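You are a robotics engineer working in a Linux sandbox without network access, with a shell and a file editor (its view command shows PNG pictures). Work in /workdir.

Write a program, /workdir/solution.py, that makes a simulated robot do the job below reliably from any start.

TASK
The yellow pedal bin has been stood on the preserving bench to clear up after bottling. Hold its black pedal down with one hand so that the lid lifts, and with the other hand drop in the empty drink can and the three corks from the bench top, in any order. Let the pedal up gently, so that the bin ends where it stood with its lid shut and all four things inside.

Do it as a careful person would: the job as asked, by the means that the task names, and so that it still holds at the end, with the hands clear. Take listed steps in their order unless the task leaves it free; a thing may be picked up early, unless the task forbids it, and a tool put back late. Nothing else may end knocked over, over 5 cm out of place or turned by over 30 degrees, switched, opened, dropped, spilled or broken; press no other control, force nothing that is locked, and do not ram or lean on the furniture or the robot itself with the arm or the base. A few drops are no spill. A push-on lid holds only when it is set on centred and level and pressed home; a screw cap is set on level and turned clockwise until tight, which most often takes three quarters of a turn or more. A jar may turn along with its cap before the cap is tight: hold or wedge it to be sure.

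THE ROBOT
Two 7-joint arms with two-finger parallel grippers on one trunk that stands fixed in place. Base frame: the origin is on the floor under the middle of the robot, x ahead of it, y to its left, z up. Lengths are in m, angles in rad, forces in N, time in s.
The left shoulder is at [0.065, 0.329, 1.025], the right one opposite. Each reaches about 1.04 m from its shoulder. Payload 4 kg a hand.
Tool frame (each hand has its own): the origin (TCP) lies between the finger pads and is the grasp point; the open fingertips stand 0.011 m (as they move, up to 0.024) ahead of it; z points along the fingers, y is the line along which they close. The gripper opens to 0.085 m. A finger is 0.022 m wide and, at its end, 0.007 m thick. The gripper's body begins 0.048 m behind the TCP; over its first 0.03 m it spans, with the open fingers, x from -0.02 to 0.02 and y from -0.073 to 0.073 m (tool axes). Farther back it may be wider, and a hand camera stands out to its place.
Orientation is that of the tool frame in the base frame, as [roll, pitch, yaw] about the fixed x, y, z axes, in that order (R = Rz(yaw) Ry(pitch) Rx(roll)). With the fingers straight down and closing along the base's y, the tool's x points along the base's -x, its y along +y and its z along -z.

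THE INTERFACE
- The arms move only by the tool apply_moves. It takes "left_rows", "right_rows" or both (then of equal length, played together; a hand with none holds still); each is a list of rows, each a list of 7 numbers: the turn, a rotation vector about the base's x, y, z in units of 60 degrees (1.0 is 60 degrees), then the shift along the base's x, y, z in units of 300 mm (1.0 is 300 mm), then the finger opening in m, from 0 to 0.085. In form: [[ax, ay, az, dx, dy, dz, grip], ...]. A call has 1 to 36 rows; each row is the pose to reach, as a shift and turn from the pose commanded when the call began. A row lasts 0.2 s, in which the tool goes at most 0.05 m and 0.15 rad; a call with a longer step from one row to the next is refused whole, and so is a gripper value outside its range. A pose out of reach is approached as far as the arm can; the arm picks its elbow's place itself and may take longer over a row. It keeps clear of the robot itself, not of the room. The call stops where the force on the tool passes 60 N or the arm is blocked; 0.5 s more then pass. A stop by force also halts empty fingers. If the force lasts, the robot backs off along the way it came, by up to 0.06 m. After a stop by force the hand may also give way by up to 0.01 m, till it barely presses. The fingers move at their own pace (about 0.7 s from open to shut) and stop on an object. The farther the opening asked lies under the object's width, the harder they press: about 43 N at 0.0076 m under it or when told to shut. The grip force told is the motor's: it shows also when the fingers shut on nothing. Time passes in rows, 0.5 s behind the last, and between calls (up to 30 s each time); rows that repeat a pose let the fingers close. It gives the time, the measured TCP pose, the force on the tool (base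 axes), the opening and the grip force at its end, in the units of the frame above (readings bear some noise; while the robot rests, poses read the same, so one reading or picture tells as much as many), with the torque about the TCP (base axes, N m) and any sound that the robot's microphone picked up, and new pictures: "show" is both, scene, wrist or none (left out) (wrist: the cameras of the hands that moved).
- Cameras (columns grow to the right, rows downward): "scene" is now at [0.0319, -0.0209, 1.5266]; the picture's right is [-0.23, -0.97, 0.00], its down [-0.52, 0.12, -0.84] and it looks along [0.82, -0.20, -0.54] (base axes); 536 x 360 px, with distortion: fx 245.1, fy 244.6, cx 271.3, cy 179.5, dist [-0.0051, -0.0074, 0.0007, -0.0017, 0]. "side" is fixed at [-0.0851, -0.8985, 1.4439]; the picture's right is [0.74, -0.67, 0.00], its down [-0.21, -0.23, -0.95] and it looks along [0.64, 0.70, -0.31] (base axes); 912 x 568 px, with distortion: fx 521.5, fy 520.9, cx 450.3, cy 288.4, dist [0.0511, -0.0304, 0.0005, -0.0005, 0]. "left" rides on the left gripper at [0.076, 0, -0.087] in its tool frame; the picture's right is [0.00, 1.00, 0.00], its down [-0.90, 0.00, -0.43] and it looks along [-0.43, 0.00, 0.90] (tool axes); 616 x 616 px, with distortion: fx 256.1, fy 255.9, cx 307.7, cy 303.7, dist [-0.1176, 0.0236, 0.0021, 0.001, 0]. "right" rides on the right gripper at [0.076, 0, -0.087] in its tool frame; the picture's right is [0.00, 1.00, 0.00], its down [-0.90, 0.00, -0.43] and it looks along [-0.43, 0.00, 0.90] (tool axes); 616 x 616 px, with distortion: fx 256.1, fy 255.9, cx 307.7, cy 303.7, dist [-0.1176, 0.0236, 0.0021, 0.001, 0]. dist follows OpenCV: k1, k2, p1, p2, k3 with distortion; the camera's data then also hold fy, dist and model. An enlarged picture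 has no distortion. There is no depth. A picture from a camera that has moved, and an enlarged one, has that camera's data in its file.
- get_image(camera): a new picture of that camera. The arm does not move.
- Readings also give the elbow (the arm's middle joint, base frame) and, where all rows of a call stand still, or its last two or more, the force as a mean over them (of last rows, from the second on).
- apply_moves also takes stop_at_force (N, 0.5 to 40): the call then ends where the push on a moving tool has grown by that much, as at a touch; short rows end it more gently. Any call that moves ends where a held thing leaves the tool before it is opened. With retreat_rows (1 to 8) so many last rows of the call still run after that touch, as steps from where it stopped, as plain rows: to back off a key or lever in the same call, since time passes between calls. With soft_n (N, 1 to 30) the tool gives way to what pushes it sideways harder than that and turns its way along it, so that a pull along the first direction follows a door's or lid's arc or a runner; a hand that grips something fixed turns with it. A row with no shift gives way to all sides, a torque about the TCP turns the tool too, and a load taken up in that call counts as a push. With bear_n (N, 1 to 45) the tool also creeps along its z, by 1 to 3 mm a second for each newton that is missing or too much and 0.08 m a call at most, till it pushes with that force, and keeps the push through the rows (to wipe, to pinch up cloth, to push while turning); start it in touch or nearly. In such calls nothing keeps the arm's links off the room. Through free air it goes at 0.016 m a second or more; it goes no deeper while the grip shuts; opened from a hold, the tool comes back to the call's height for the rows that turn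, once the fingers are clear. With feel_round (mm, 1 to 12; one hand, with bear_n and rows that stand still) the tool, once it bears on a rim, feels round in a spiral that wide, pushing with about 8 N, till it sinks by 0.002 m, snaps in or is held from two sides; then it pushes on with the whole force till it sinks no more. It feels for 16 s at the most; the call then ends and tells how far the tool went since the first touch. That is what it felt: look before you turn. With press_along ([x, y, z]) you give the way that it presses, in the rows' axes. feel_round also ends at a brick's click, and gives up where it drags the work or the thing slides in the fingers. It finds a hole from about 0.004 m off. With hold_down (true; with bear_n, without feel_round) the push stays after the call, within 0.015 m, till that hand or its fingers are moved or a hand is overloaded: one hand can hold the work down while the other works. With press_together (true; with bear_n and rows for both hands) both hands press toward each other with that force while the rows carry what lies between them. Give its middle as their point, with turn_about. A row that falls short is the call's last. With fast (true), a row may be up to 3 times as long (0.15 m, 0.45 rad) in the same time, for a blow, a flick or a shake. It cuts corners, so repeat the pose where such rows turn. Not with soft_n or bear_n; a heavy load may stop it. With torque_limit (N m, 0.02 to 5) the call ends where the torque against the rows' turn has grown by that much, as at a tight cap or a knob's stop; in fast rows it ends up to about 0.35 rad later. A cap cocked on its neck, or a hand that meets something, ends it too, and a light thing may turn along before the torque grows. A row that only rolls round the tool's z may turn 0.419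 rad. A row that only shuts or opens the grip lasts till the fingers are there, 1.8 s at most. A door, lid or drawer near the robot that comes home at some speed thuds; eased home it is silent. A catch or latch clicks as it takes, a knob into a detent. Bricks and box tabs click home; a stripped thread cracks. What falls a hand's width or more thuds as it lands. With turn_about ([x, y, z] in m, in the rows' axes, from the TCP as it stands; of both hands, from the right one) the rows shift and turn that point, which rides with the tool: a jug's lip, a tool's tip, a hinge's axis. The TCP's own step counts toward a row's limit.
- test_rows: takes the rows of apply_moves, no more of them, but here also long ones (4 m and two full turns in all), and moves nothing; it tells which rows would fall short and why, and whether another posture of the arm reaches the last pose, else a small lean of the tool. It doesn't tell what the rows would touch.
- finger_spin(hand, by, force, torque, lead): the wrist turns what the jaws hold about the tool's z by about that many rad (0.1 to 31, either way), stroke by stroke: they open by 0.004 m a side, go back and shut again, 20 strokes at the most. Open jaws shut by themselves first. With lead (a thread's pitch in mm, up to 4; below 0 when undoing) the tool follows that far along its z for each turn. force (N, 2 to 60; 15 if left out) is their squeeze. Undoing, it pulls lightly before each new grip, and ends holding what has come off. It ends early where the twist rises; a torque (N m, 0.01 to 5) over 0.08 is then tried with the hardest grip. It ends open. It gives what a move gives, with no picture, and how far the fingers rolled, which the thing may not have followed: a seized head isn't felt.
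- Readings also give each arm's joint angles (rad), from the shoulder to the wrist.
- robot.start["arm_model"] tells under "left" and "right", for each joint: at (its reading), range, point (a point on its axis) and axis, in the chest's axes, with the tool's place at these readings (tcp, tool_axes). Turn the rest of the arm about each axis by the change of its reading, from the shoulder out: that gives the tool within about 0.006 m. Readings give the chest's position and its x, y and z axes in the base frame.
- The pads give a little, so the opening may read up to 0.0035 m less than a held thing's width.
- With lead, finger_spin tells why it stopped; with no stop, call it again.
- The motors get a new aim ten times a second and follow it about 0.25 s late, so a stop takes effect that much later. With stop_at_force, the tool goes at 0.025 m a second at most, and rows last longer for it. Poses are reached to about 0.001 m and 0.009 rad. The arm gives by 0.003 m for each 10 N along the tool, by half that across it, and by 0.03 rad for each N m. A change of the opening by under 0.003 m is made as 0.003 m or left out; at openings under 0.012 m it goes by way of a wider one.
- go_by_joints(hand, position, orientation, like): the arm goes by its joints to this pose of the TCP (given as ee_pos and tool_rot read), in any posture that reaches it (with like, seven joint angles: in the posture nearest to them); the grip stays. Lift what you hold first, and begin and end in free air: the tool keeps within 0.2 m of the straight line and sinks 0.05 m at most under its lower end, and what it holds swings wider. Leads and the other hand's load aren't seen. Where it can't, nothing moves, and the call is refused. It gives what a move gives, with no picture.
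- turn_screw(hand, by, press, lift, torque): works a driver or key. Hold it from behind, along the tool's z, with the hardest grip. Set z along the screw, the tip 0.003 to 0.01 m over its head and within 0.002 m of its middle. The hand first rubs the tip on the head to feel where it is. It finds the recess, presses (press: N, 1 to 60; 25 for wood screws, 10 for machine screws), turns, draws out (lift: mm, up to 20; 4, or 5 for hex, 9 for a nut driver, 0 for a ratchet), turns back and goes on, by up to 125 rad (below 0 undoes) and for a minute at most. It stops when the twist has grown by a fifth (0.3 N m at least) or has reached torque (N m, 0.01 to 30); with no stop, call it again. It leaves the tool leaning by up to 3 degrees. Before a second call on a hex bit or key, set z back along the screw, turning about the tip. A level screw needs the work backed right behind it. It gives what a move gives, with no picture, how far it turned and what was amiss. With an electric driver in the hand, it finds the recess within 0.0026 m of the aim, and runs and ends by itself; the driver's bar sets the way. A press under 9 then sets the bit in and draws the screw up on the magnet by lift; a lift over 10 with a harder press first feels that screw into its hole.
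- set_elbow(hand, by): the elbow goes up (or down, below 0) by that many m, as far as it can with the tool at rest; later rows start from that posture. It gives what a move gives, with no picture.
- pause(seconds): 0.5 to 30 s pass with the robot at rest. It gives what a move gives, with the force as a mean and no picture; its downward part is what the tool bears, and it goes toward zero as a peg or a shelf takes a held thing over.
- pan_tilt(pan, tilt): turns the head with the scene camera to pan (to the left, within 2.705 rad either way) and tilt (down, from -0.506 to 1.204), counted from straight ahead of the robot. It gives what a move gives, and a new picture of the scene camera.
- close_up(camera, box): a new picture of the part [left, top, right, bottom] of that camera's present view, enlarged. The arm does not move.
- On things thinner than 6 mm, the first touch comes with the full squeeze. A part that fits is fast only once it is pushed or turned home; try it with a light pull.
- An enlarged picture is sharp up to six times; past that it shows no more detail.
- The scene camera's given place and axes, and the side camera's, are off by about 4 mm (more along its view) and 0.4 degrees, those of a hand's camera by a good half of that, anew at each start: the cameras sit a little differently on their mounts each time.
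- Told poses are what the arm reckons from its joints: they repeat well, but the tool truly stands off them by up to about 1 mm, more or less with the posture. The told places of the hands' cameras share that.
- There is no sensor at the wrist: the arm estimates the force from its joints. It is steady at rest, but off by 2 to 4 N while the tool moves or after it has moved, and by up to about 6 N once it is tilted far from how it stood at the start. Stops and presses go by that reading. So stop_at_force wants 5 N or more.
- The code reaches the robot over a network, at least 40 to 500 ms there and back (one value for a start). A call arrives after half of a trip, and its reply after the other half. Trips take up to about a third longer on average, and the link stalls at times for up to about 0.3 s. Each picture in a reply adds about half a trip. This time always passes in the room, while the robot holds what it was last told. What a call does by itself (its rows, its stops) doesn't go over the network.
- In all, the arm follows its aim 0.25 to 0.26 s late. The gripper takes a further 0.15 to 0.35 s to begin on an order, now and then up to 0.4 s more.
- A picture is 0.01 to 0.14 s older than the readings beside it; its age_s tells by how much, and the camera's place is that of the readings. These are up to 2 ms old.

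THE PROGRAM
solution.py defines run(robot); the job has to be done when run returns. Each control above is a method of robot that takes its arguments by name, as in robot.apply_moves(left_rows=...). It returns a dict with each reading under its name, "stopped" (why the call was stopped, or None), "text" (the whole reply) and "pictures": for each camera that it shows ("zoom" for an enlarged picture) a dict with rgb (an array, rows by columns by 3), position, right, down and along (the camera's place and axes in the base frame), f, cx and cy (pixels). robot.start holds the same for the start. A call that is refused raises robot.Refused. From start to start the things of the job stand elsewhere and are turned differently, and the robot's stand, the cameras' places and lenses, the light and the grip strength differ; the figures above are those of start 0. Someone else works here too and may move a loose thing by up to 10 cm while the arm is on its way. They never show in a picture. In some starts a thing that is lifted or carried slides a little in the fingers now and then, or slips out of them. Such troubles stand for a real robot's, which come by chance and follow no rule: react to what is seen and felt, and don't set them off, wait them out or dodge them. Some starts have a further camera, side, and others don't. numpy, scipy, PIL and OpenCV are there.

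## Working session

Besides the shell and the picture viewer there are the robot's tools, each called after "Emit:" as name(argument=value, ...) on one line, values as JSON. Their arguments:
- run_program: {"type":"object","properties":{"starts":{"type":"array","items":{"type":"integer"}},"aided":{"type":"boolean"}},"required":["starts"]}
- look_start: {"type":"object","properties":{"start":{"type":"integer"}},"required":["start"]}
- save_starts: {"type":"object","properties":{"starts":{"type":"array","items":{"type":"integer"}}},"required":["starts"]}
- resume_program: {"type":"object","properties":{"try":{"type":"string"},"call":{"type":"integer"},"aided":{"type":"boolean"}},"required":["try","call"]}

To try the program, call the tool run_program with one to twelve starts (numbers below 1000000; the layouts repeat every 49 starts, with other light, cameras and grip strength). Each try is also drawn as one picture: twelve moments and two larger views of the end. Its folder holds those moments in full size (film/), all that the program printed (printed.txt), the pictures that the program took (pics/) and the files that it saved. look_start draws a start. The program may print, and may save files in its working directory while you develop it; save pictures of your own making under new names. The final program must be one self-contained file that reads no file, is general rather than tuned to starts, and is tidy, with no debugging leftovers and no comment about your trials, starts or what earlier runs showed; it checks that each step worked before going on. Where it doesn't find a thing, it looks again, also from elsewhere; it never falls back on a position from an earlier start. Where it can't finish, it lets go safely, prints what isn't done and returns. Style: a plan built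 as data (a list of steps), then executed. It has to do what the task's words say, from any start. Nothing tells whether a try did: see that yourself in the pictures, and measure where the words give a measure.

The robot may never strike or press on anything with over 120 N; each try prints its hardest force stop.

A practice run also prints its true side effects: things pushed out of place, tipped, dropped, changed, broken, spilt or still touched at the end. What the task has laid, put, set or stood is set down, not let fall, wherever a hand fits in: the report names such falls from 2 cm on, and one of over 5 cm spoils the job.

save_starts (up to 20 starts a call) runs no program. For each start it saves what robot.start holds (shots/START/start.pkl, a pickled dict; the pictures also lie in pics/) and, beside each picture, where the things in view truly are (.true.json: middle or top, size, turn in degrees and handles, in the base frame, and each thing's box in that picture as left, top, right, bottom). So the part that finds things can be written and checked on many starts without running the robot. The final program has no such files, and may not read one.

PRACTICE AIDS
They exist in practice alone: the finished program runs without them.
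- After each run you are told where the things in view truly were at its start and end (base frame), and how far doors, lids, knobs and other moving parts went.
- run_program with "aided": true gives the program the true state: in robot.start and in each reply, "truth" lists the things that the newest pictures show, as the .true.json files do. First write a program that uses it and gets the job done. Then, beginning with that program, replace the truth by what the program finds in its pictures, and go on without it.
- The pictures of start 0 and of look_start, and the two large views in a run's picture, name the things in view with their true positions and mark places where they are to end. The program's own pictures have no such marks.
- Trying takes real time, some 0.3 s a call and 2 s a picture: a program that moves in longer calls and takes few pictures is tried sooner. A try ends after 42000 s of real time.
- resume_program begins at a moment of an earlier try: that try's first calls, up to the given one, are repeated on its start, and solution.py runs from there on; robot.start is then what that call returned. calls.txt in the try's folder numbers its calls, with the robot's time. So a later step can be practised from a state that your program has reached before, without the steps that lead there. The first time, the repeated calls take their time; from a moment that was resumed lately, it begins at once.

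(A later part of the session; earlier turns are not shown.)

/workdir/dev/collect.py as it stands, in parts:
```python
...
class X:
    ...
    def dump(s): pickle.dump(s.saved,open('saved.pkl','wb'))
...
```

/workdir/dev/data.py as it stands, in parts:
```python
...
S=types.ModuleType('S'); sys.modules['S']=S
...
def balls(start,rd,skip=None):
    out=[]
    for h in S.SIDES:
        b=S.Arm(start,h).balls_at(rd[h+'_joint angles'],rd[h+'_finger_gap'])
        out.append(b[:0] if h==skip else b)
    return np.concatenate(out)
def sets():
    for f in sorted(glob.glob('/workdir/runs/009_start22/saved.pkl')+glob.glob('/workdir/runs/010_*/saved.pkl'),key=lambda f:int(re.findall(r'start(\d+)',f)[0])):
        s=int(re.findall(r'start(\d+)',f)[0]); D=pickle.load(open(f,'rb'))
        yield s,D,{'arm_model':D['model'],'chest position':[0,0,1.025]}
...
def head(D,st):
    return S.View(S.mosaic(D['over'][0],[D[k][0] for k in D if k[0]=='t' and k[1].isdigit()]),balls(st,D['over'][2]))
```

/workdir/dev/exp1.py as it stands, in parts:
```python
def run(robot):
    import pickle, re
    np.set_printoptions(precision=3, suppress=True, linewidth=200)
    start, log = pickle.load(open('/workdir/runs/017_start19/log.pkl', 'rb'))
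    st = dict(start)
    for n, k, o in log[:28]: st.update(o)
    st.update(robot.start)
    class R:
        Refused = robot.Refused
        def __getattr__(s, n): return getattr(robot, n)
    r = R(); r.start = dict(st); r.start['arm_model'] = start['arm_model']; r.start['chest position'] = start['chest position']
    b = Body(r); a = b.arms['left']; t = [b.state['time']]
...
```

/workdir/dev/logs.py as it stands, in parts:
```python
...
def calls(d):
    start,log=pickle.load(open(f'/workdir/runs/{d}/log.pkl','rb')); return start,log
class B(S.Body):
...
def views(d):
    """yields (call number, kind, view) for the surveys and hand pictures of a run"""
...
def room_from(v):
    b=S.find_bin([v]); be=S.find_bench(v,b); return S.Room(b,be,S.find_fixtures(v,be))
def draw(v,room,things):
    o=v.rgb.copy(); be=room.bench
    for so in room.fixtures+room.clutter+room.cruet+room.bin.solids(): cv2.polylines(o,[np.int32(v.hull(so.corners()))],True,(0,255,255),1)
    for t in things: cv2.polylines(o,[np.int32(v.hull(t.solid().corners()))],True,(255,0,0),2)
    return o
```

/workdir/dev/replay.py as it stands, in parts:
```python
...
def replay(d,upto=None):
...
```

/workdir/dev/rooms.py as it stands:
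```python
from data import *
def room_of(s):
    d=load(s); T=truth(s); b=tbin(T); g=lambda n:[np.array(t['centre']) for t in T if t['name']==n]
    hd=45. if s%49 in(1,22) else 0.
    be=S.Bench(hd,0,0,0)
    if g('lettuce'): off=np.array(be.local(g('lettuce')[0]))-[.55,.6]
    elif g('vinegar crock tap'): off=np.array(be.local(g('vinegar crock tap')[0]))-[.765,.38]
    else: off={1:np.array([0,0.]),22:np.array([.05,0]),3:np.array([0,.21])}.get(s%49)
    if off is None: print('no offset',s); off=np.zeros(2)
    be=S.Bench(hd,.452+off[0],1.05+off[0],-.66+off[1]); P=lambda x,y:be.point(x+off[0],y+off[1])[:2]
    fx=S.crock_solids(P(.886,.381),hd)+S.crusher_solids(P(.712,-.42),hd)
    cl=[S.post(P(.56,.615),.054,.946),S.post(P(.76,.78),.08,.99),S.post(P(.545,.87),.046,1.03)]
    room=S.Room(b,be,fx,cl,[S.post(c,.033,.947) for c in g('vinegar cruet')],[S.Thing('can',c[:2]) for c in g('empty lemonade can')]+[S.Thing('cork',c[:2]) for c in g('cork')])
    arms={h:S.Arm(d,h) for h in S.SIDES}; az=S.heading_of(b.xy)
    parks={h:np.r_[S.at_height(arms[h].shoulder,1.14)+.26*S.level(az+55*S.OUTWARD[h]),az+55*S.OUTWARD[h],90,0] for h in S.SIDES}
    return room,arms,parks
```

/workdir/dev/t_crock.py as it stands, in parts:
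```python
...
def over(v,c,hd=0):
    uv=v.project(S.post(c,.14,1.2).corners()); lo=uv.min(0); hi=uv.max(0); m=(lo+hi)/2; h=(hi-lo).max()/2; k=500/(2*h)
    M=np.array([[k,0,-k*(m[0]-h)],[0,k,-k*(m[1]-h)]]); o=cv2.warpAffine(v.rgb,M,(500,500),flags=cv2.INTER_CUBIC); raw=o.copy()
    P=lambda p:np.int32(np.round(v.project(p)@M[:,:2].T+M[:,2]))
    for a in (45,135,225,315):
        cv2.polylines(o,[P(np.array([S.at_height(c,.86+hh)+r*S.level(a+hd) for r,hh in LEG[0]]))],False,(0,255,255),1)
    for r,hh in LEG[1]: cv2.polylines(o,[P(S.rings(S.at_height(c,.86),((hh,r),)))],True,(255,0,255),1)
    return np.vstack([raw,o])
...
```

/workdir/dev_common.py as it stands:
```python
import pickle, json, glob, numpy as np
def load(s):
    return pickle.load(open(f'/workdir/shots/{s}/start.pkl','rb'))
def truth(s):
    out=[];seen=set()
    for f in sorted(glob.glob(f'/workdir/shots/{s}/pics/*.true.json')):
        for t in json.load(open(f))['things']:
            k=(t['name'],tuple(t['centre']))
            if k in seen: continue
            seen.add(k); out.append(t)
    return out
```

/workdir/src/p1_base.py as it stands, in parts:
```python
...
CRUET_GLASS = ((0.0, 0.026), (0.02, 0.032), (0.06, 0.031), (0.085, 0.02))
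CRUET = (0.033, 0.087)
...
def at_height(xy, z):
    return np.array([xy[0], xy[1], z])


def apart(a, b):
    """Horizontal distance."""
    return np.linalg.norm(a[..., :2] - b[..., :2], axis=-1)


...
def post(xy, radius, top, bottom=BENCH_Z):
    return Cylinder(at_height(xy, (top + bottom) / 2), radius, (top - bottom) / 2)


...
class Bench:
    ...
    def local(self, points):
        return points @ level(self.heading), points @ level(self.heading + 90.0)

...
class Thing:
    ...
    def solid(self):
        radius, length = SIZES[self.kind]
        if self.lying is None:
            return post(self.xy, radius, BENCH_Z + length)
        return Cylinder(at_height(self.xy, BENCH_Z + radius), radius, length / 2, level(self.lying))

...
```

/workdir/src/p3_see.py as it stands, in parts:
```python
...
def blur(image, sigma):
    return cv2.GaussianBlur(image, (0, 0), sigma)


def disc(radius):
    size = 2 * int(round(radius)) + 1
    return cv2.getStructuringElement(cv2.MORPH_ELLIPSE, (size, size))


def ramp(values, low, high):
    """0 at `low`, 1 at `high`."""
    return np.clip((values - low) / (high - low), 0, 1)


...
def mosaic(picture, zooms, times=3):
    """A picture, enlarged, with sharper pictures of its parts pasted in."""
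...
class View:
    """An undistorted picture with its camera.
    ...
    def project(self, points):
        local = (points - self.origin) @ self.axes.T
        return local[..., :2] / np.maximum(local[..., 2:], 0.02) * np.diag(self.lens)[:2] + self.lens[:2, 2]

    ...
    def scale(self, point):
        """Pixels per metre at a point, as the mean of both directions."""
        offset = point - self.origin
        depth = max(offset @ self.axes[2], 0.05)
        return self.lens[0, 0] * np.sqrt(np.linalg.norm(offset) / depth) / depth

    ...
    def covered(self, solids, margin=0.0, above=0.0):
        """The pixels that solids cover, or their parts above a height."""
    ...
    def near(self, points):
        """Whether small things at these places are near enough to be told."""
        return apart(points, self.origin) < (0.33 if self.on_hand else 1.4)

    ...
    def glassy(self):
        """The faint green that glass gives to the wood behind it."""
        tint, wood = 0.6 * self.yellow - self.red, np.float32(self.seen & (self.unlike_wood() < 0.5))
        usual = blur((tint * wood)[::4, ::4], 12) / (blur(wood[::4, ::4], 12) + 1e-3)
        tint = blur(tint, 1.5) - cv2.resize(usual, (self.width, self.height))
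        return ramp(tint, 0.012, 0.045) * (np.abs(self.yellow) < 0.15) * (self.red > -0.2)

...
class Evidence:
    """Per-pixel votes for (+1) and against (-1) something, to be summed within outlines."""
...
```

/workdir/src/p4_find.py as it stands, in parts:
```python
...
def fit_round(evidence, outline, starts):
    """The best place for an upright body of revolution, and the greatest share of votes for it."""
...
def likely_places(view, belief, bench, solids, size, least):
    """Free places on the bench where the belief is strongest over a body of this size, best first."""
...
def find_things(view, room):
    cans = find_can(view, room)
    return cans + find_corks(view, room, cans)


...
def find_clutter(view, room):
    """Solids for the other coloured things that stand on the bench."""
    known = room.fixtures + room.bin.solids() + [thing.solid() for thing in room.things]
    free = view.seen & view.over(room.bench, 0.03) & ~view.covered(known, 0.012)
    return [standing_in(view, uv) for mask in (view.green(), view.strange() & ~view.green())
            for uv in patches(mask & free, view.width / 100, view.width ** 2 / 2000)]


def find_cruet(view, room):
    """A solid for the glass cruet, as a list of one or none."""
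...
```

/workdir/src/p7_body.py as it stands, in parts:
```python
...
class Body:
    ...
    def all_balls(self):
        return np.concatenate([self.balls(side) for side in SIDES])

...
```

View /workdir/runs/017_start36/film.png

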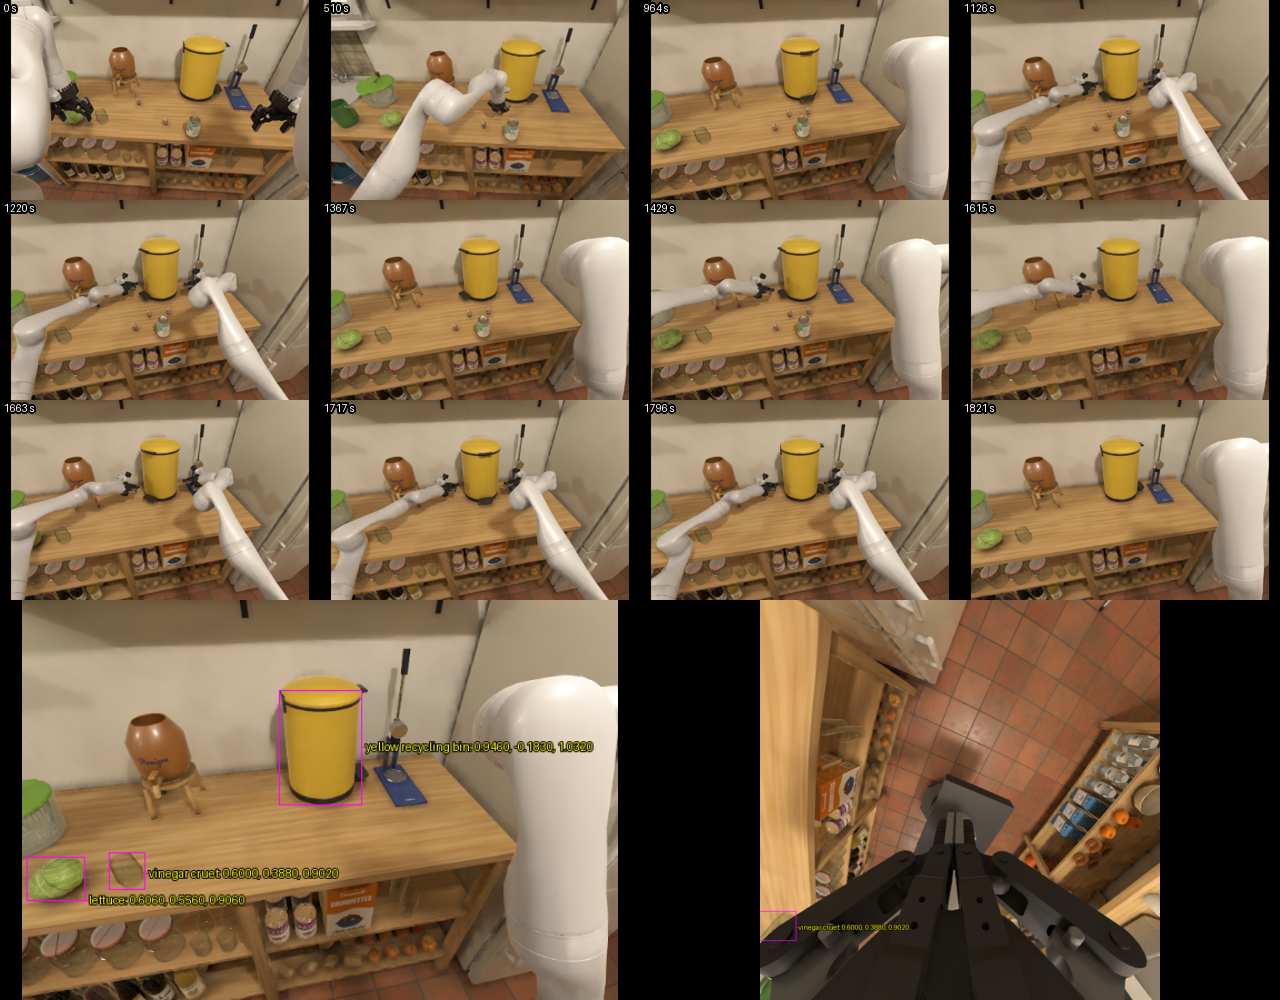

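```bash
cd /workdir/dev; cat > t_a.py <<'E'
from replay import *
from logs import *
S.trace=lambda *a:None
ims=[]
for d,call in (('017_start4',94),('017_start19',71)):
    job,r=replay(d,call)
    for i,kind,v in views(d):
        if i==call:
            v=v(); ims.append(draw(v,job.room,job.room.things)); print(d,job.room.cruet,job.room.things,[(t['name'],t['centre'],t.get('size')) for t in truth(int(d[9:])) if 'cruet' in t['name'] or t['name']=='cork'])
job,r=replay('017_start1',28)
vs=[(i,v) for i,kind,v in views('017_start1') if kind=='survey']
v=vs[0][1](); o=draw(v,job.room,job.room.things); print(job.room.bench,job.room.bin,[ (t['name'],t['centre']) for t in truth(1)])
top=np.hstack(ims); o=cv2.resize(o,(top.shape[1],int(o.shape[0]*top.shape[1]/o.shape[1])))
cv2.imwrite('/workdir/view/a.png',np.vstack([top,o])[...,::-1])
E
python3 t_a.py
```

```text
017_start4 [] [Thing(kind='cork', xy=array([0.616, 0.354]), lying=None), Thing(kind='cork', xy=array([0.594, 0.505]), lying=None)] [('cork', [0.614, 0.35, 0.881], [0.024, 0.024, 0.042]), ('cork', [0.589, 0.507, 0.881], [0.024, 0.024, 0.042]), ('cork', [0.528, 0.008, 0.881], [0.024, 0.024, 0.042]), ('vinegar cruet', [0.55, 0.38, 0.902], [0.064, 0.061, 0.085])]
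a can has slipped out of the fingers
a can is left for later: a can is not to be seen
017_start19 [Cylinder(centre=array([0.572, 0.43 , 0.903]), radius=0.033, half=0.04349999999999998, axis=array([0., 0., 1.]))] [Thing(kind='cork', xy=array([0.853, 0.266]), lying=None)] [('cork', [0.603, 0.299, 0.881], [0.024, 0.024, 0.042]), ('cork', [0.602, 0.156, 0.881], [0.024, 0.024, 0.042]), ('cork', [0.853, 0.265, 0.881], [0.024, 0.024, 0.042]), ('vinegar cruet', [0.55, 0.416, 0.902], [0.064, 0.061, 0.085])]
Bench(heading=45.62237807483069, front=np.float64(0.45343371362952856), wall=np.float64(1.058433713629529), end=np.float64(-0.6666503060607116)) Bin(xy=array([0.536, 0.417]), yaw=59.9689536920358, is_open=False) [('empty lemonade can', [0.573, 0.117, 0.917]), ('yellow recycling bin', [0.536, 0.41, 1.032]), ('cork', [0.252, 0.437, 0.881]), ('cork', [0.187, 0.464, 0.881]), ('cork', [0.524, 0.674, 0.881]), ('yellow recycling bin lid', [0.536, 0.411, 1.223]), ('yellow recycling bin pedal', [0.608, 0.542, 0.899])]
```

View /workdir/view/a.png

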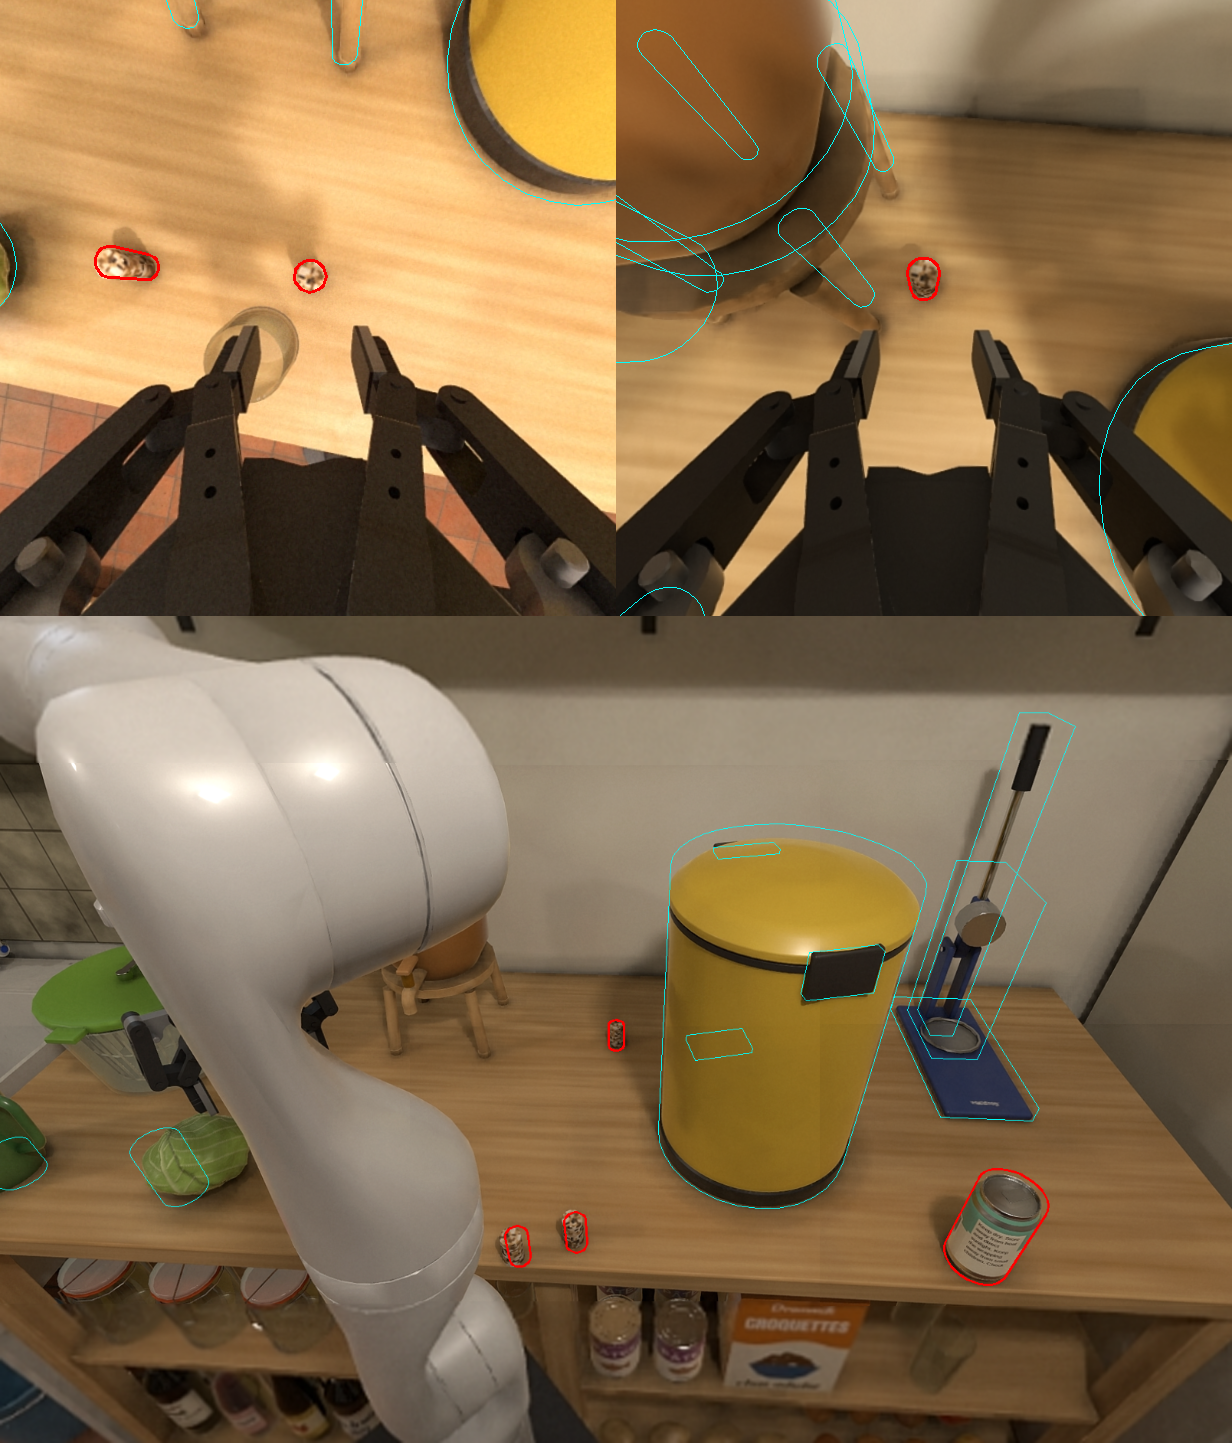

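```bash
cd /workdir/dev; cat t_head.py | head -40; ls ../runs | tr '\n' ' '; python3 - <<'E'
from rooms import *
for s in range(49):
    T=truth(s); c=[t for t in T if t['name']=='vinegar cruet']; room,_,_=room_of(s)
    if c:
        c=np.array(c[0]['centre']); d,a=room.bench.local(c)
        print(s,c[:2],round(d-room.bench.front,3),round(a-room.bench.end,3),'nearest thing %.3f'%min(S.apart(t.xy,c) for t in room.things), end=' | ')
    else: print(s,'none',end=' | ')
E
```

```text
from data import *
ims=[]
for s,D,st in sets():
    T=D['over'][1]; tb=tbin(T); t0=time.time()
    v=head(D,st); b=S.find_bin([v]); be=S.find_bench(v,b); room=S.Room(b,be,S.find_fixtures(v,be))
    room.things=S.find_things(v,room); room.clutter=S.find_clutter(v,room)
    print(s,'bin',(b.xy-tb.xy)*1000//1,round(S.wrap(b.yaw-tb.yaw)),'bench',round(be.heading,1),np.array([be.front,be.wall,be.end]),'fix',[f.centre[:2] for f in room.fixtures if (isinstance(f,S.Cylinder) and f.radius>.1) or (isinstance(f,S.Box) and f.half[2]<.02)],round(time.time()-t0,1))
    TT=[t for t in D['start_truth']+T]
    def err(xy,n):
        c=[np.array(t['centre'][:2]) for t in TT if n in t['name']]
        return min(((xy-x)*1000//1 for x in c),key=np.linalg.norm) if c else None
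    print('   ',[(t.kind,err(t.xy,t.kind if t.kind=='cork' else 'lemonade'),t.lying) for t in room.things])
    print('   ',[(c.centre[:2],round(c.radius,3),round(2*c.half,3)) for c in room.clutter],'cruet',[t['centre'] for t in TT if 'cruet' in t['name']][:1],'lettuce',[t['centre'] for t in TT if 'lettuce' in t['name']][:1])
    for hh in ('bleft','bright'):
        if hh in D:
            w=view(D,st,hh); bw=S.find_bin([w],b); print('   ',hh,(bw.xy-tb.xy)*1000//1,round(S.wrap(bw.yaw-tb.yaw)),[(t.kind,err(t.xy,t.kind if t.kind=='cork' else 'lemonade'),t.lying) for t in S.find_things(w,room)])
    for hh in ('gleft','gright'):
        if hh in D:
            w=view(D,st,hh); print('   ',hh,[(t.kind,err(t.xy,t.kind if t.kind=='cork' else 'lemonade'),t.lying) for t in S.find_things(w,room)])
    o=v.rgb.copy()
    for so in room.fixtures+room.clutter+[t.solid() for t in room.things]+b.solids(): cv2.polylines(o,[np.int32(v.hull(so.corners()))],True,(0,255,255),2)
    cv2.polylines(o,[np.int32(v.project(be.point(np.array([be.front,be.front,be.wall,be.wall]),np.array([.7,be.end,be.end,.7]))))],False,(255,0,255),2)
    ims.append(cv2.resize(o[200:950],None,fx=.4,fy=.4,interpolation=cv2.INTER_AREA))
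ims+= [ims[0]*0]*(-len(ims)%3)
cv2.imwrite('../view/a.png',np.vstack([np.hstack(ims[i:i+3]) for i in range(0,len(ims),3)])[...,::-1])
004_start0 005_start0 006_start19 007_start9 008_start9 009_start1 009_start22 010_start0 010_start10 010_start11 010_start12 010_start2 010_start3 010_start4 010_start5 010_start6 010_start7 010_start8 010_start9 011_start0 012_start0 013_start0 014_start0 015_start0 015_start2 015_start5 015_start9 016_start19 017_start1 017_start19 017_start33 017_start35 017_start36 017_start4 017_start45 017_start6 018_start19 0 [0.55  0.231] 0.098 0.891 nearest thing 0.237 | 1 none | 2 [0.55  0.408] 0.098 1.068 nearest thing 0.168 | 3 [0.55  0.367] 0.098 0.817 nearest thing 0.075 | 4 [0.55 0.38] 0.098 0.99 nearest thing 0.071 | 5 [0.55 0.25] 0.098 0.91 nearest thing 0.182 | 6 [0.566 0.41 ] 0.064 1.02 nearest thing 0.081 | 7 [0.55 0.24] 0.098 0.9 nearest thing 0.104 | 8 [0.6   0.228] 0.098 0.938 nearest thing 0.096 | 9 [0.55 0.31] 0.098 0.92 nearest thing 0.102 | 10 [0.6   0.233] 0.098 0.843 nearest thing 0.075 | 11 [0.617 0.36 ] 0.165 1.02 nearest thing 0.120 | 12 [0.55  0.485] 0.098 1.145 nearest thing 0.136 | 13 [0.6   0.279] 0.098 0.989 nearest thing 0.147 | 14 [0.55  0.524] 0.098 1.134 nearest thing 0.095 | 15 [0.55  0.481] 0.098 1.141 nearest thing 0.154 | 16 [0.55  0.247] 0.098 0.907 nearest thing 0.117 | 17 [0.55  0.303] 0.098 0.963 nearest thing 0.075 | 18 [0.55  0.314] 0.098 0.924 nearest thing 0.107 | 19 [0.55  0.416] 0.098 1.076 nearest thing 0.128 | 20 [0.6   0.431] 0.098 1.091 nearest thing 0.179 | 21 [0.6   0.167] 0.098 0.827 nearest thing 0.102 | 22 [0.283 0.566] 0.098 0.86 nearest thing 0.141 | 23 [0.55  0.208] 0.098 0.868 nearest thing 0.099 | 24 [0.602 0.36 ] 0.15 1.02 nearest thing 0.138 | 25 [0.64 0.41] 0.188 1.02 nearest thing 0.169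 | 26 [0.55  0.468] 0.098 1.078 nearest thing 0.083 | 27 [0.55  0.447] 0.098 1.107 nearest thing 0.072 | 28 [0.6   0.457] 0.098 1.117 nearest thing 0.099 | 29 [0.6   0.516] 0.098 1.126 nearest thing 0.150 | 30 [0.6   0.175] 0.098 0.835 nearest thing 0.166 | 31 [0.642 0.41 ] 0.19 1.02 nearest thing 0.111 | 32 [0.6   0.305] 0.098 0.965 nearest thing 0.080 | 33 [0.6   0.122] 0.098 0.832 nearest thing 0.137 | 34 [0.55 0.22] 0.098 0.83 nearest thing 0.139 | 35 [0.55  0.413] 0.098 1.073 nearest thing 0.119 | 36 [0.6   0.388] 0.098 1.098 nearest thing 0.078 | 37 [0.519 0.36 ] 0.067 1.02 nearest thing 0.112 | 38 [0.55  0.175] 0.098 0.835 nearest thing 0.116 | 39 [0.631 0.36 ] 0.179 1.02 nearest thing 0.102 | 40 [0.55  0.461] 0.098 1.121 nearest thing 0.189 | 41 [0.614 0.36 ] 0.162 1.02 nearest thing 0.159 | 42 [0.55  0.214] 0.098 0.874 nearest thing 0.072 | 43 [0.6   0.197] 0.098 0.857 nearest thing 0.082 | 44 [0.607 0.41 ] 0.155 1.02 nearest thing 0.104 | 45 [0.489 0.46 ] 0.037 1.02 nearest thing 0.178 | 46 [0.6  0.27] 0.098 0.93 nearest thing 0.065 | 47 [0.506 0.41 ] 0.054 1.02 nearest thing 0.168 | 48 [0.55  0.214] 0.098 0.874 nearest thing 0.169 | 
```

```bash
cd /workdir/dev; cat > mkviews.py <<'E'
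# caches head surveys and hand views with the room, for vision tests
from logs import *
import os
out=[]
def cru(s):
    c=[t['centre'] for t in truth(s) if t['name']=='vinegar cruet']; return np.array(c[0][:2]) if c else None
for s,D,st in sets():
    v=head(D,st); room=room_from(v); room.things=S.find_things(v,room); room.clutter=S.find_clutter(v,room)
    out.append((s,'set','head',S.mosaic(D['over'][0],[D[k][0] for k in D if k[0]=='t' and k[1].isdigit()]),balls(st,D['over'][2]),room,cru(s)))
    for k in ('bleft','bright','gleft','gright'):
        if k in D: out.append((s,k,'hand',D[k][0],balls(st,D[k][2],k[1:]),room,cru(s)))
for d in sorted(os.listdir('/workdir/runs')):
    if d[:3] in sys.argv[1:] and os.path.exists(f'/workdir/runs/{d}/log.pkl'):
        s=int(d.split('start')[1]); start,log=calls(d); b=B(start); room=None; nh=0; ns=0
        for i,(n,k,o) in enumerate(log):
            if isinstance(o,str): continue
            b.state.update(o)
            if n=='pan_tilt':
                z=[]
                for n2,k2,o2 in log[i+1:]:
                    if n2!='close_up': break
                    z.append(o2['pictures']['zoom'])
                if len(z)==6 and ns<1:
                    p=S.mosaic(o['pictures']['scene'],z); v=S.View(p,b.all_balls()); ns+=1
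                    room=room_from(v); room.things=S.find_things(v,room); room.clutter=S.find_clutter(v,room)
                    out.append((s,f'{d}:{i+1}','head',p,b.all_balls(),room,cru(s%49)))
            if n=='get_image' and room and nh<8:
                p=o['pictures'][k['camera']]; bl=b.all_balls(); c=cru(s%49)
                if c is not None and S.apart(c,np.array(p['position']))<.33 and p['along'][2]<-.8:
                    bes=np.linalg.norm(bl[:,:3]-p['position'],axis=1)<bl[:,3]+.03; nh+=1
                    out.append((s,f'{d}:{i+1}','hand',p,bl[~bes],room,c))
pickle.dump(out,open('/workdir/dev/views.pkl','wb')); print(len(out))
E
python3 mkviews.py 015 017; cat > t_cru.py <<'E'
from data import *
ims={'head':[],'hand':[]}
for s,name,kind,p,bl,room,c in pickle.load(open('views.pkl','rb')):
    if c is None: continue
    v=S.View(p,bl,on_hand=kind=='hand'); P=S.at_height(c,.90); uv=v.project(P)
    f=S.find_cruet(v,room); inside=0<uv[0]<v.width and 0<uv[1]<v.height and v.near(P)
    err=f and (1000*(f[0].centre[:2]-c)).round()
    if inside or f: print(s,name,kind,'err',err,'seen %.2f'%v.seen[v.covered([S.post(c,.03,.945)])].mean() if inside else 'outside',end=' | ')
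    if inside:
        r=int(.085*v.scale(P)); M=np.array([[48/r,0,48-uv[0]*48/r],[0,48/r,48-uv[1]*48/r]])
        a=cv2.warpAffine(v.rgb,M,(96,96)); g=cv2.warpAffine(np.uint8(255*v.glassy()),M,(96,96))
        cv2.putText(a,f'{s}',(1,12),0,.45,(0,0,255) if f and np.linalg.norm(err)<30 else (255,0,0),1)
        ims[kind].append(np.vstack([a,np.dstack([g]*3)]))
rows=[]
for L in ims.values():
    L+=[L[0]*0]*(-len(L)%13); rows+=[np.hstack(L[i:i+13]) for i in range(0,len(L),13)]
cv2.imwrite('../view/a.png',np.vstack(rows)[...,::-1])
E
python3 t_cru.py
```

```text
131
0 set head err [9. 4.] seen 1.00 | 0 bleft hand err [] seen 1.00 | 0 gleft hand err [] seen 1.00 | 2 set head err [10.  4.] seen 1.00 | 2 bleft hand err [] seen 1.00 | 2 gleft hand err [] seen 1.00 | 3 set head err [10. 10.] seen 1.00 | 3 bleft hand err [] seen 1.00 | 3 gleft hand err [] seen 1.00 | 4 set head err [] seen 1.00 | 4 bleft hand err [] seen 1.00 | 4 gleft hand err [] seen 1.00 | 5 set head err [17. -3.] seen 1.00 | 5 bleft hand err [] seen 1.00 | 5 gleft hand err [] seen 1.00 | 6 set head err [9. 1.] seen 1.00 | 6 gleft hand err [] seen 1.00 | 7 set head err [8. 2.] seen 1.00 | 7 bleft hand err [] seen 1.00 | 7 gleft hand err [] seen 1.00 | 8 set head err [12.  7.] seen 1.00 | 8 bleft hand err [] seen 1.00 | 8 gleft hand err [] seen 1.00 | 9 set head err [5. 2.] seen 1.00 | 9 bleft hand err [] seen 1.00 | 9 gleft hand err [] seen 1.00 | 10 set head err [17.  7.] seen 1.00 | 10 bleft hand err [] seen 1.00 | 10 gleft hand err [] seen 1.00 | 11 set head err [4. 6.] seen 1.00 | 11 bleft hand err [] seen 1.00 | 11 gleft hand err [] seen 1.00 | 12 set head err [ 6. 13.] seen 1.00 | 12 bleft hand err [] seen 1.00 | 12 gleft hand err [] seen 1.00 | 22 set head err [ 1. -3.] seen 1.00 | 22 gleft hand err []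 seen 1.00 | 0 015_start0:5 head err [10.  5.] seen 1.00 | 0 015_start0:15 hand err [] seen 0.00 | 0 015_start0:52 hand err [] seen 1.00 | 0 015_start0:103 hand err [] seen 0.00 | 2 015_start2:5 head err [8. 6.] seen 1.00 | 2 015_start2:41 hand err [] seen 1.00 | 2 015_start2:52 hand err [] seen 1.00 | 2 015_start2:59 hand err [] seen 1.00 | 2 015_start2:61 hand err [] seen 1.00 | 2 015_start2:472 hand err [] seen 1.00 | 2 015_start2:474 hand err [] seen 0.98 | 2 015_start2:476 hand err [] seen 1.00 | 5 015_start5:5 head err [19. -1.] seen 1.00 | 5 015_start5:30 hand err [] seen 1.00 | 5 015_start5:52 hand err [] seen 0.00 | 9 015_start9:5 head err [7. 4.] seen 1.00 | 9 015_start9:227 hand err [] seen 0.01 | 9 015_start9:238 hand err [ -3. -13.] seen 0.43 | 9 015_start9:380 hand err [] seen 1.00 | 9 015_start9:382 hand err [] seen 1.00 | 9 015_start9:384 hand err [] seen 1.00 | 9 015_start9:388 hand err [] seen 0.00 | 9 015_start9:392 hand err [] seen 0.00 | 19 017_start19:5 head err [20. 12.] seen 1.00 | 19 017_start19:59 hand err [] seen 1.00 | 19 017_start19:128 hand err [] seen 1.00 | 19 017_start19:130 hand err [] seen 1.00 | 19 017_start19:132 hand err [] seen 1.00 | 33 017_start33:5 head err [1. 7.] seen 1.00 | 33 017_start33:108 hand err [] seen 1.00 | 33 017_start33:119 hand err [] seen 1.00 | 35 017_start35:5 head err [16.  7.] seen 1.00 | 35 017_start35:92 hand err [] seen 1.00 | 35 017_start35:100 hand err [] seen 0.96 | 35 017_start35:102 hand err [] seen 0.14 | 35 017_start35:113 hand err [] seen 1.00 | 36 017_start36:5 head err [16.  8.] seen 1.00 | 36 017_start36:297 hand err [] seen 1.00 | 36 017_start36:304 hand err [] seen 1.00 | 36 017_start36:306 hand err [] seen 1.00 | 36 017_start36:318 hand err [] seen 0.00 | 4 017_start4:5 head err [] seen 1.00 |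 4 017_start4:94 hand err [] seen 0.46 | 4 017_start4:100 hand err [] seen 0.42 | 4 017_start4:106 hand err [] seen 0.39 | 45 017_start45:5 head err [] seen 1.00 | 45 017_start45:65 hand err [] seen 1.00 | 45 017_start45:77 hand err [] seen 1.00 | 45 017_start45:99 hand err [] seen 0.11 | 6 017_start6:5 head err [10.  2.] seen 1.00 | 6 017_start6:66 hand err [] seen 1.00 | 6 017_start6:88 hand err [] seen 1.00 | 6 017_start6:99 hand err [] seen 1.00 | 
```

View /workdir/view/a.png

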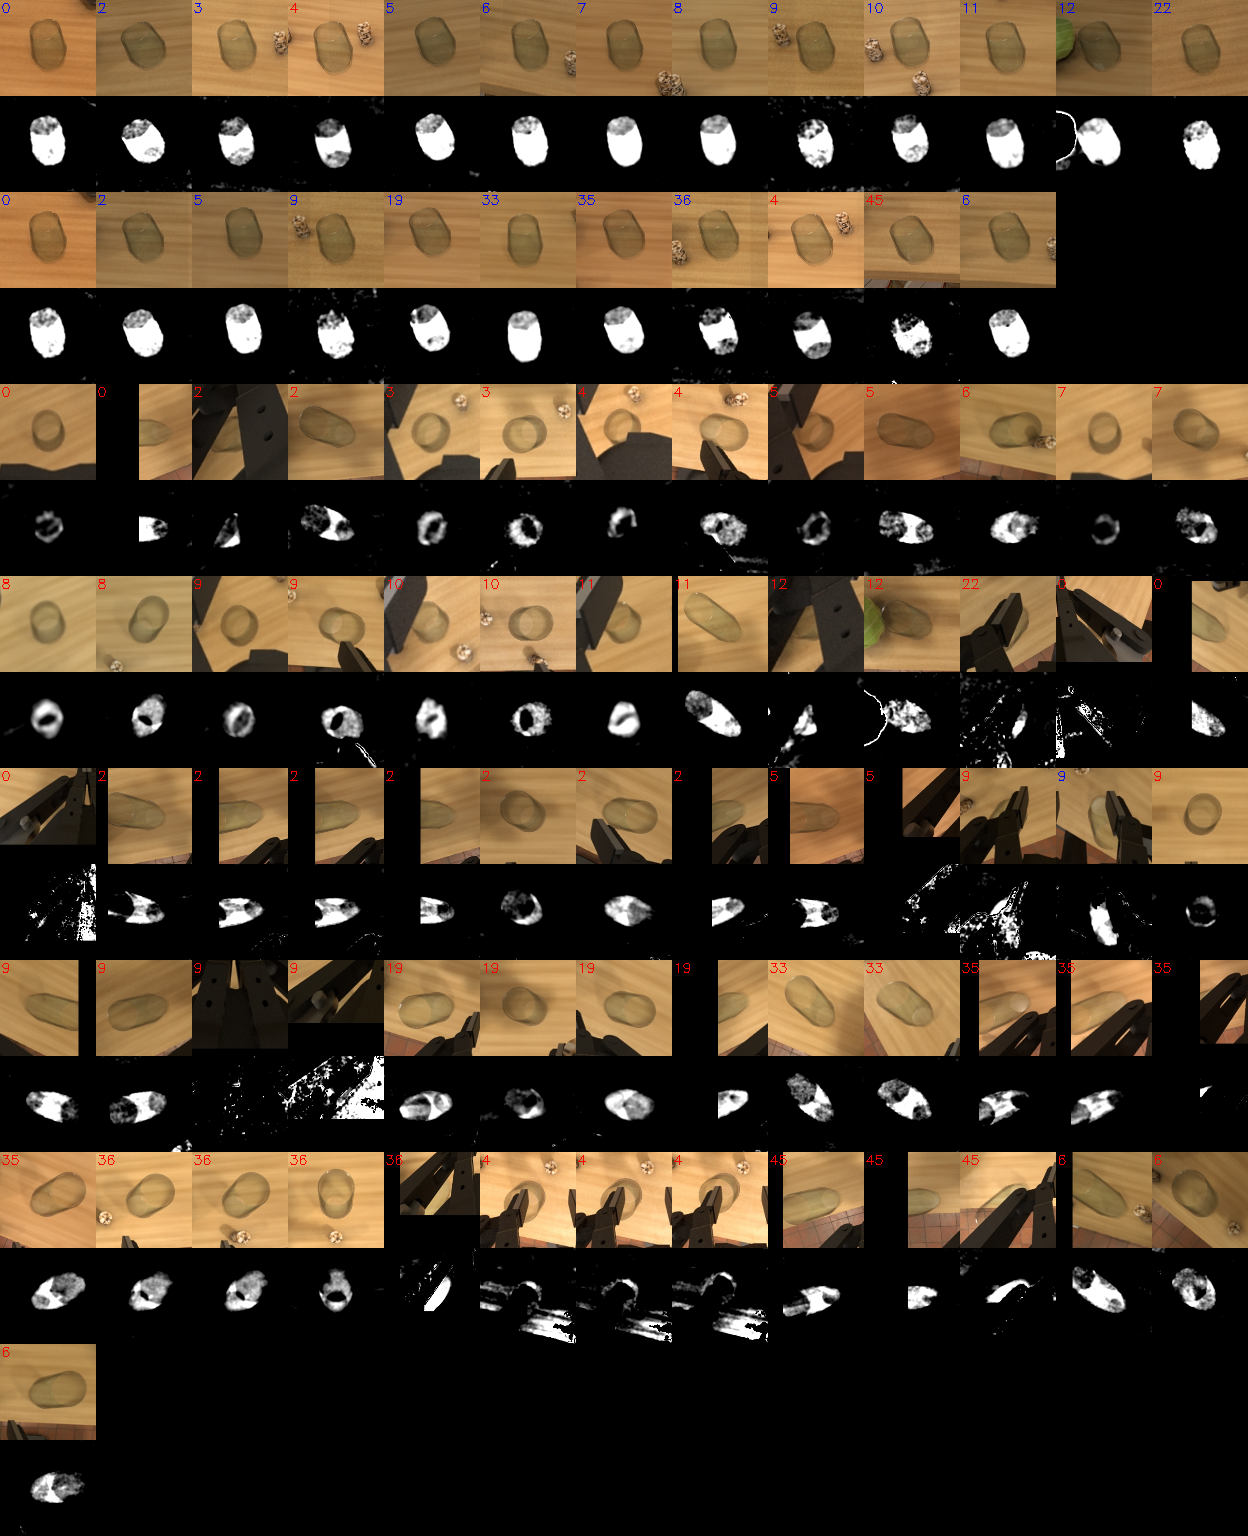

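```bash
cd /workdir/dev; cat > t_cru2.py <<'E'
from data import *
from S import *
def glassy(self,lo,hi):
    tint=0.6*self.yellow-self.red
    plain=self.seen&(np.abs(self.yellow)<.2)&(self.red>-.2)&(self.red<.12)&(self.rgb[...,0]<250)&(self.light>-.8)
    wood=np.float32(plain)
    usual=blur((tint*wood)[::4,::4],15)/(blur(wood[::4,::4],15)+1e-3)
    tint=blur(tint,2)-cv2.resize(usual,(self.width,self.height))
    plain=cv2.erode(np.uint8(plain),disc(3))
    return ramp(tint,lo,hi)*plain,plain>0
res={}
for s,name,kind,p,bl,room,c in pickle.load(open('views.pkl','rb')):
    if c is None or name.startswith('015') and kind=='hand': continue
    v=View(p,bl,on_hand=kind=='hand'); P=at_height(c,.9); uv=v.project(P)
    inside=20<uv[0]<v.width-20 and 20<uv[1]<v.height-20 and v.near(P)
    things=[t.solid() for t in room.things]
    for lo,hi in ((.004,.024),(.002,.016)):
        g,plain=glassy(v,lo,hi)
        valid=v.over(room.bench,0.)&~v.covered(room.fixtures+room.bin.solids()+things)&plain
        solids=room.fixtures+room.clutter+room.bin.solids()+things
        places=likely_places(v,g*valid,room.bench,solids,CRUET,.3)
        fits=[fit_round([Evidence(v,g,valid)],CRUET_GLASS,[q]) for q in places[:3]]
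        t=[(sh,xy) for xy,sh in fits if apart(xy,c)<.04]; f=[sh for xy,sh in fits if apart(xy,c)>=.04]
        R=res.setdefault((kind,lo),[[],[],[]])
        if inside: R[0].append(round(max([a for a,_ in t],default=-1),2))
        R[1].append(round(max(f,default=-1),2))
        if t and t[0][0]>.3: R[2].append(t[0][1]-c)
for k,R in res.items(): print(k,'true',sorted(R[0]),'\n false',sorted(R[1])[-12:],'\n err',np.mean(R[2],0),np.std(R[2],0),np.abs(R[2]).max(0))
E
python3 t_cru2.py
```

```text
('head', 0.004) true [0.65, 0.8, 0.82, 0.83, 0.84, 0.84, 0.85, 0.86, 0.88, 0.88, 0.89, 0.9, 0.9, 0.92, 0.92, 0.93, 0.93, 0.94, 0.94, 0.94, 0.95, 0.95, 0.95, 0.96] 
 false [0.1, 0.1, 0.13, 0.16, 0.17, 0.17, 0.18, 0.19, 0.23, 0.25, 0.31, 0.32] 
 err [0.009 0.005] [0.006 0.004] [0.02  0.013]
('head', 0.002) true [0.78, 0.9, 0.9, 0.9, 0.9, 0.91, 0.91, 0.92, 0.92, 0.92, 0.93, 0.94, 0.94, 0.95, 0.95, 0.96, 0.97, 0.97, 0.97, 0.97, 0.97, 0.97, 0.98, 0.98] 
 false [0.28, 0.29, 0.3, 0.32, 0.37, 0.38, 0.4, 0.47, 0.53, 0.55, 0.55, 0.66] 
 err [0.009 0.005] [0.006 0.004] [0.021 0.012]
('hand', 0.004) true [-1, -1, -1, -1, -1, -0.05, 0.12, 0.14, 0.17, 0.2, 0.2, 0.21, 0.27, 0.37, 0.37, 0.37, 0.46, 0.47, 0.49, 0.5, 0.51, 0.53, 0.55, 0.57, 0.59, 0.6, 0.63, 0.63, 0.64, 0.65, 0.66, 0.68, 0.69, 0.71, 0.72, 0.73, 0.74, 0.77, 0.78, 0.78, 0.79, 0.81, 0.82] 
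 false [0.5, 0.51, 0.51, 0.52, 0.56, 0.59, 0.59, 0.7, 0.75, 0.76, 0.8, 0.98] 
 err [0.001 0.002] [0.004 0.007] [0.011 0.028]
('hand', 0.002) true [-1, -1, -1, -1, -1, -1, -1, -1, 0.31, 0.33, 0.33, 0.38, 0.45, 0.5, 0.52, 0.54, 0.61, 0.61, 0.64, 0.64, 0.67, 0.67, 0.68, 0.72, 0.73, 0.73, 0.74, 0.76, 0.76, 0.77, 0.78, 0.79, 0.79, 0.82, 0.82, 0.83, 0.84, 0.85, 0.86, 0.86, 0.88, 0.91, 0.91] 
 false [0.79, 0.79, 0.81, 0.82, 0.86, 0.87, 0.87, 0.91, 0.93, 0.96, 0.97, 1.0] 
 err [0.002 0.002] [0.004 0.006] [0.012 0.022]
```

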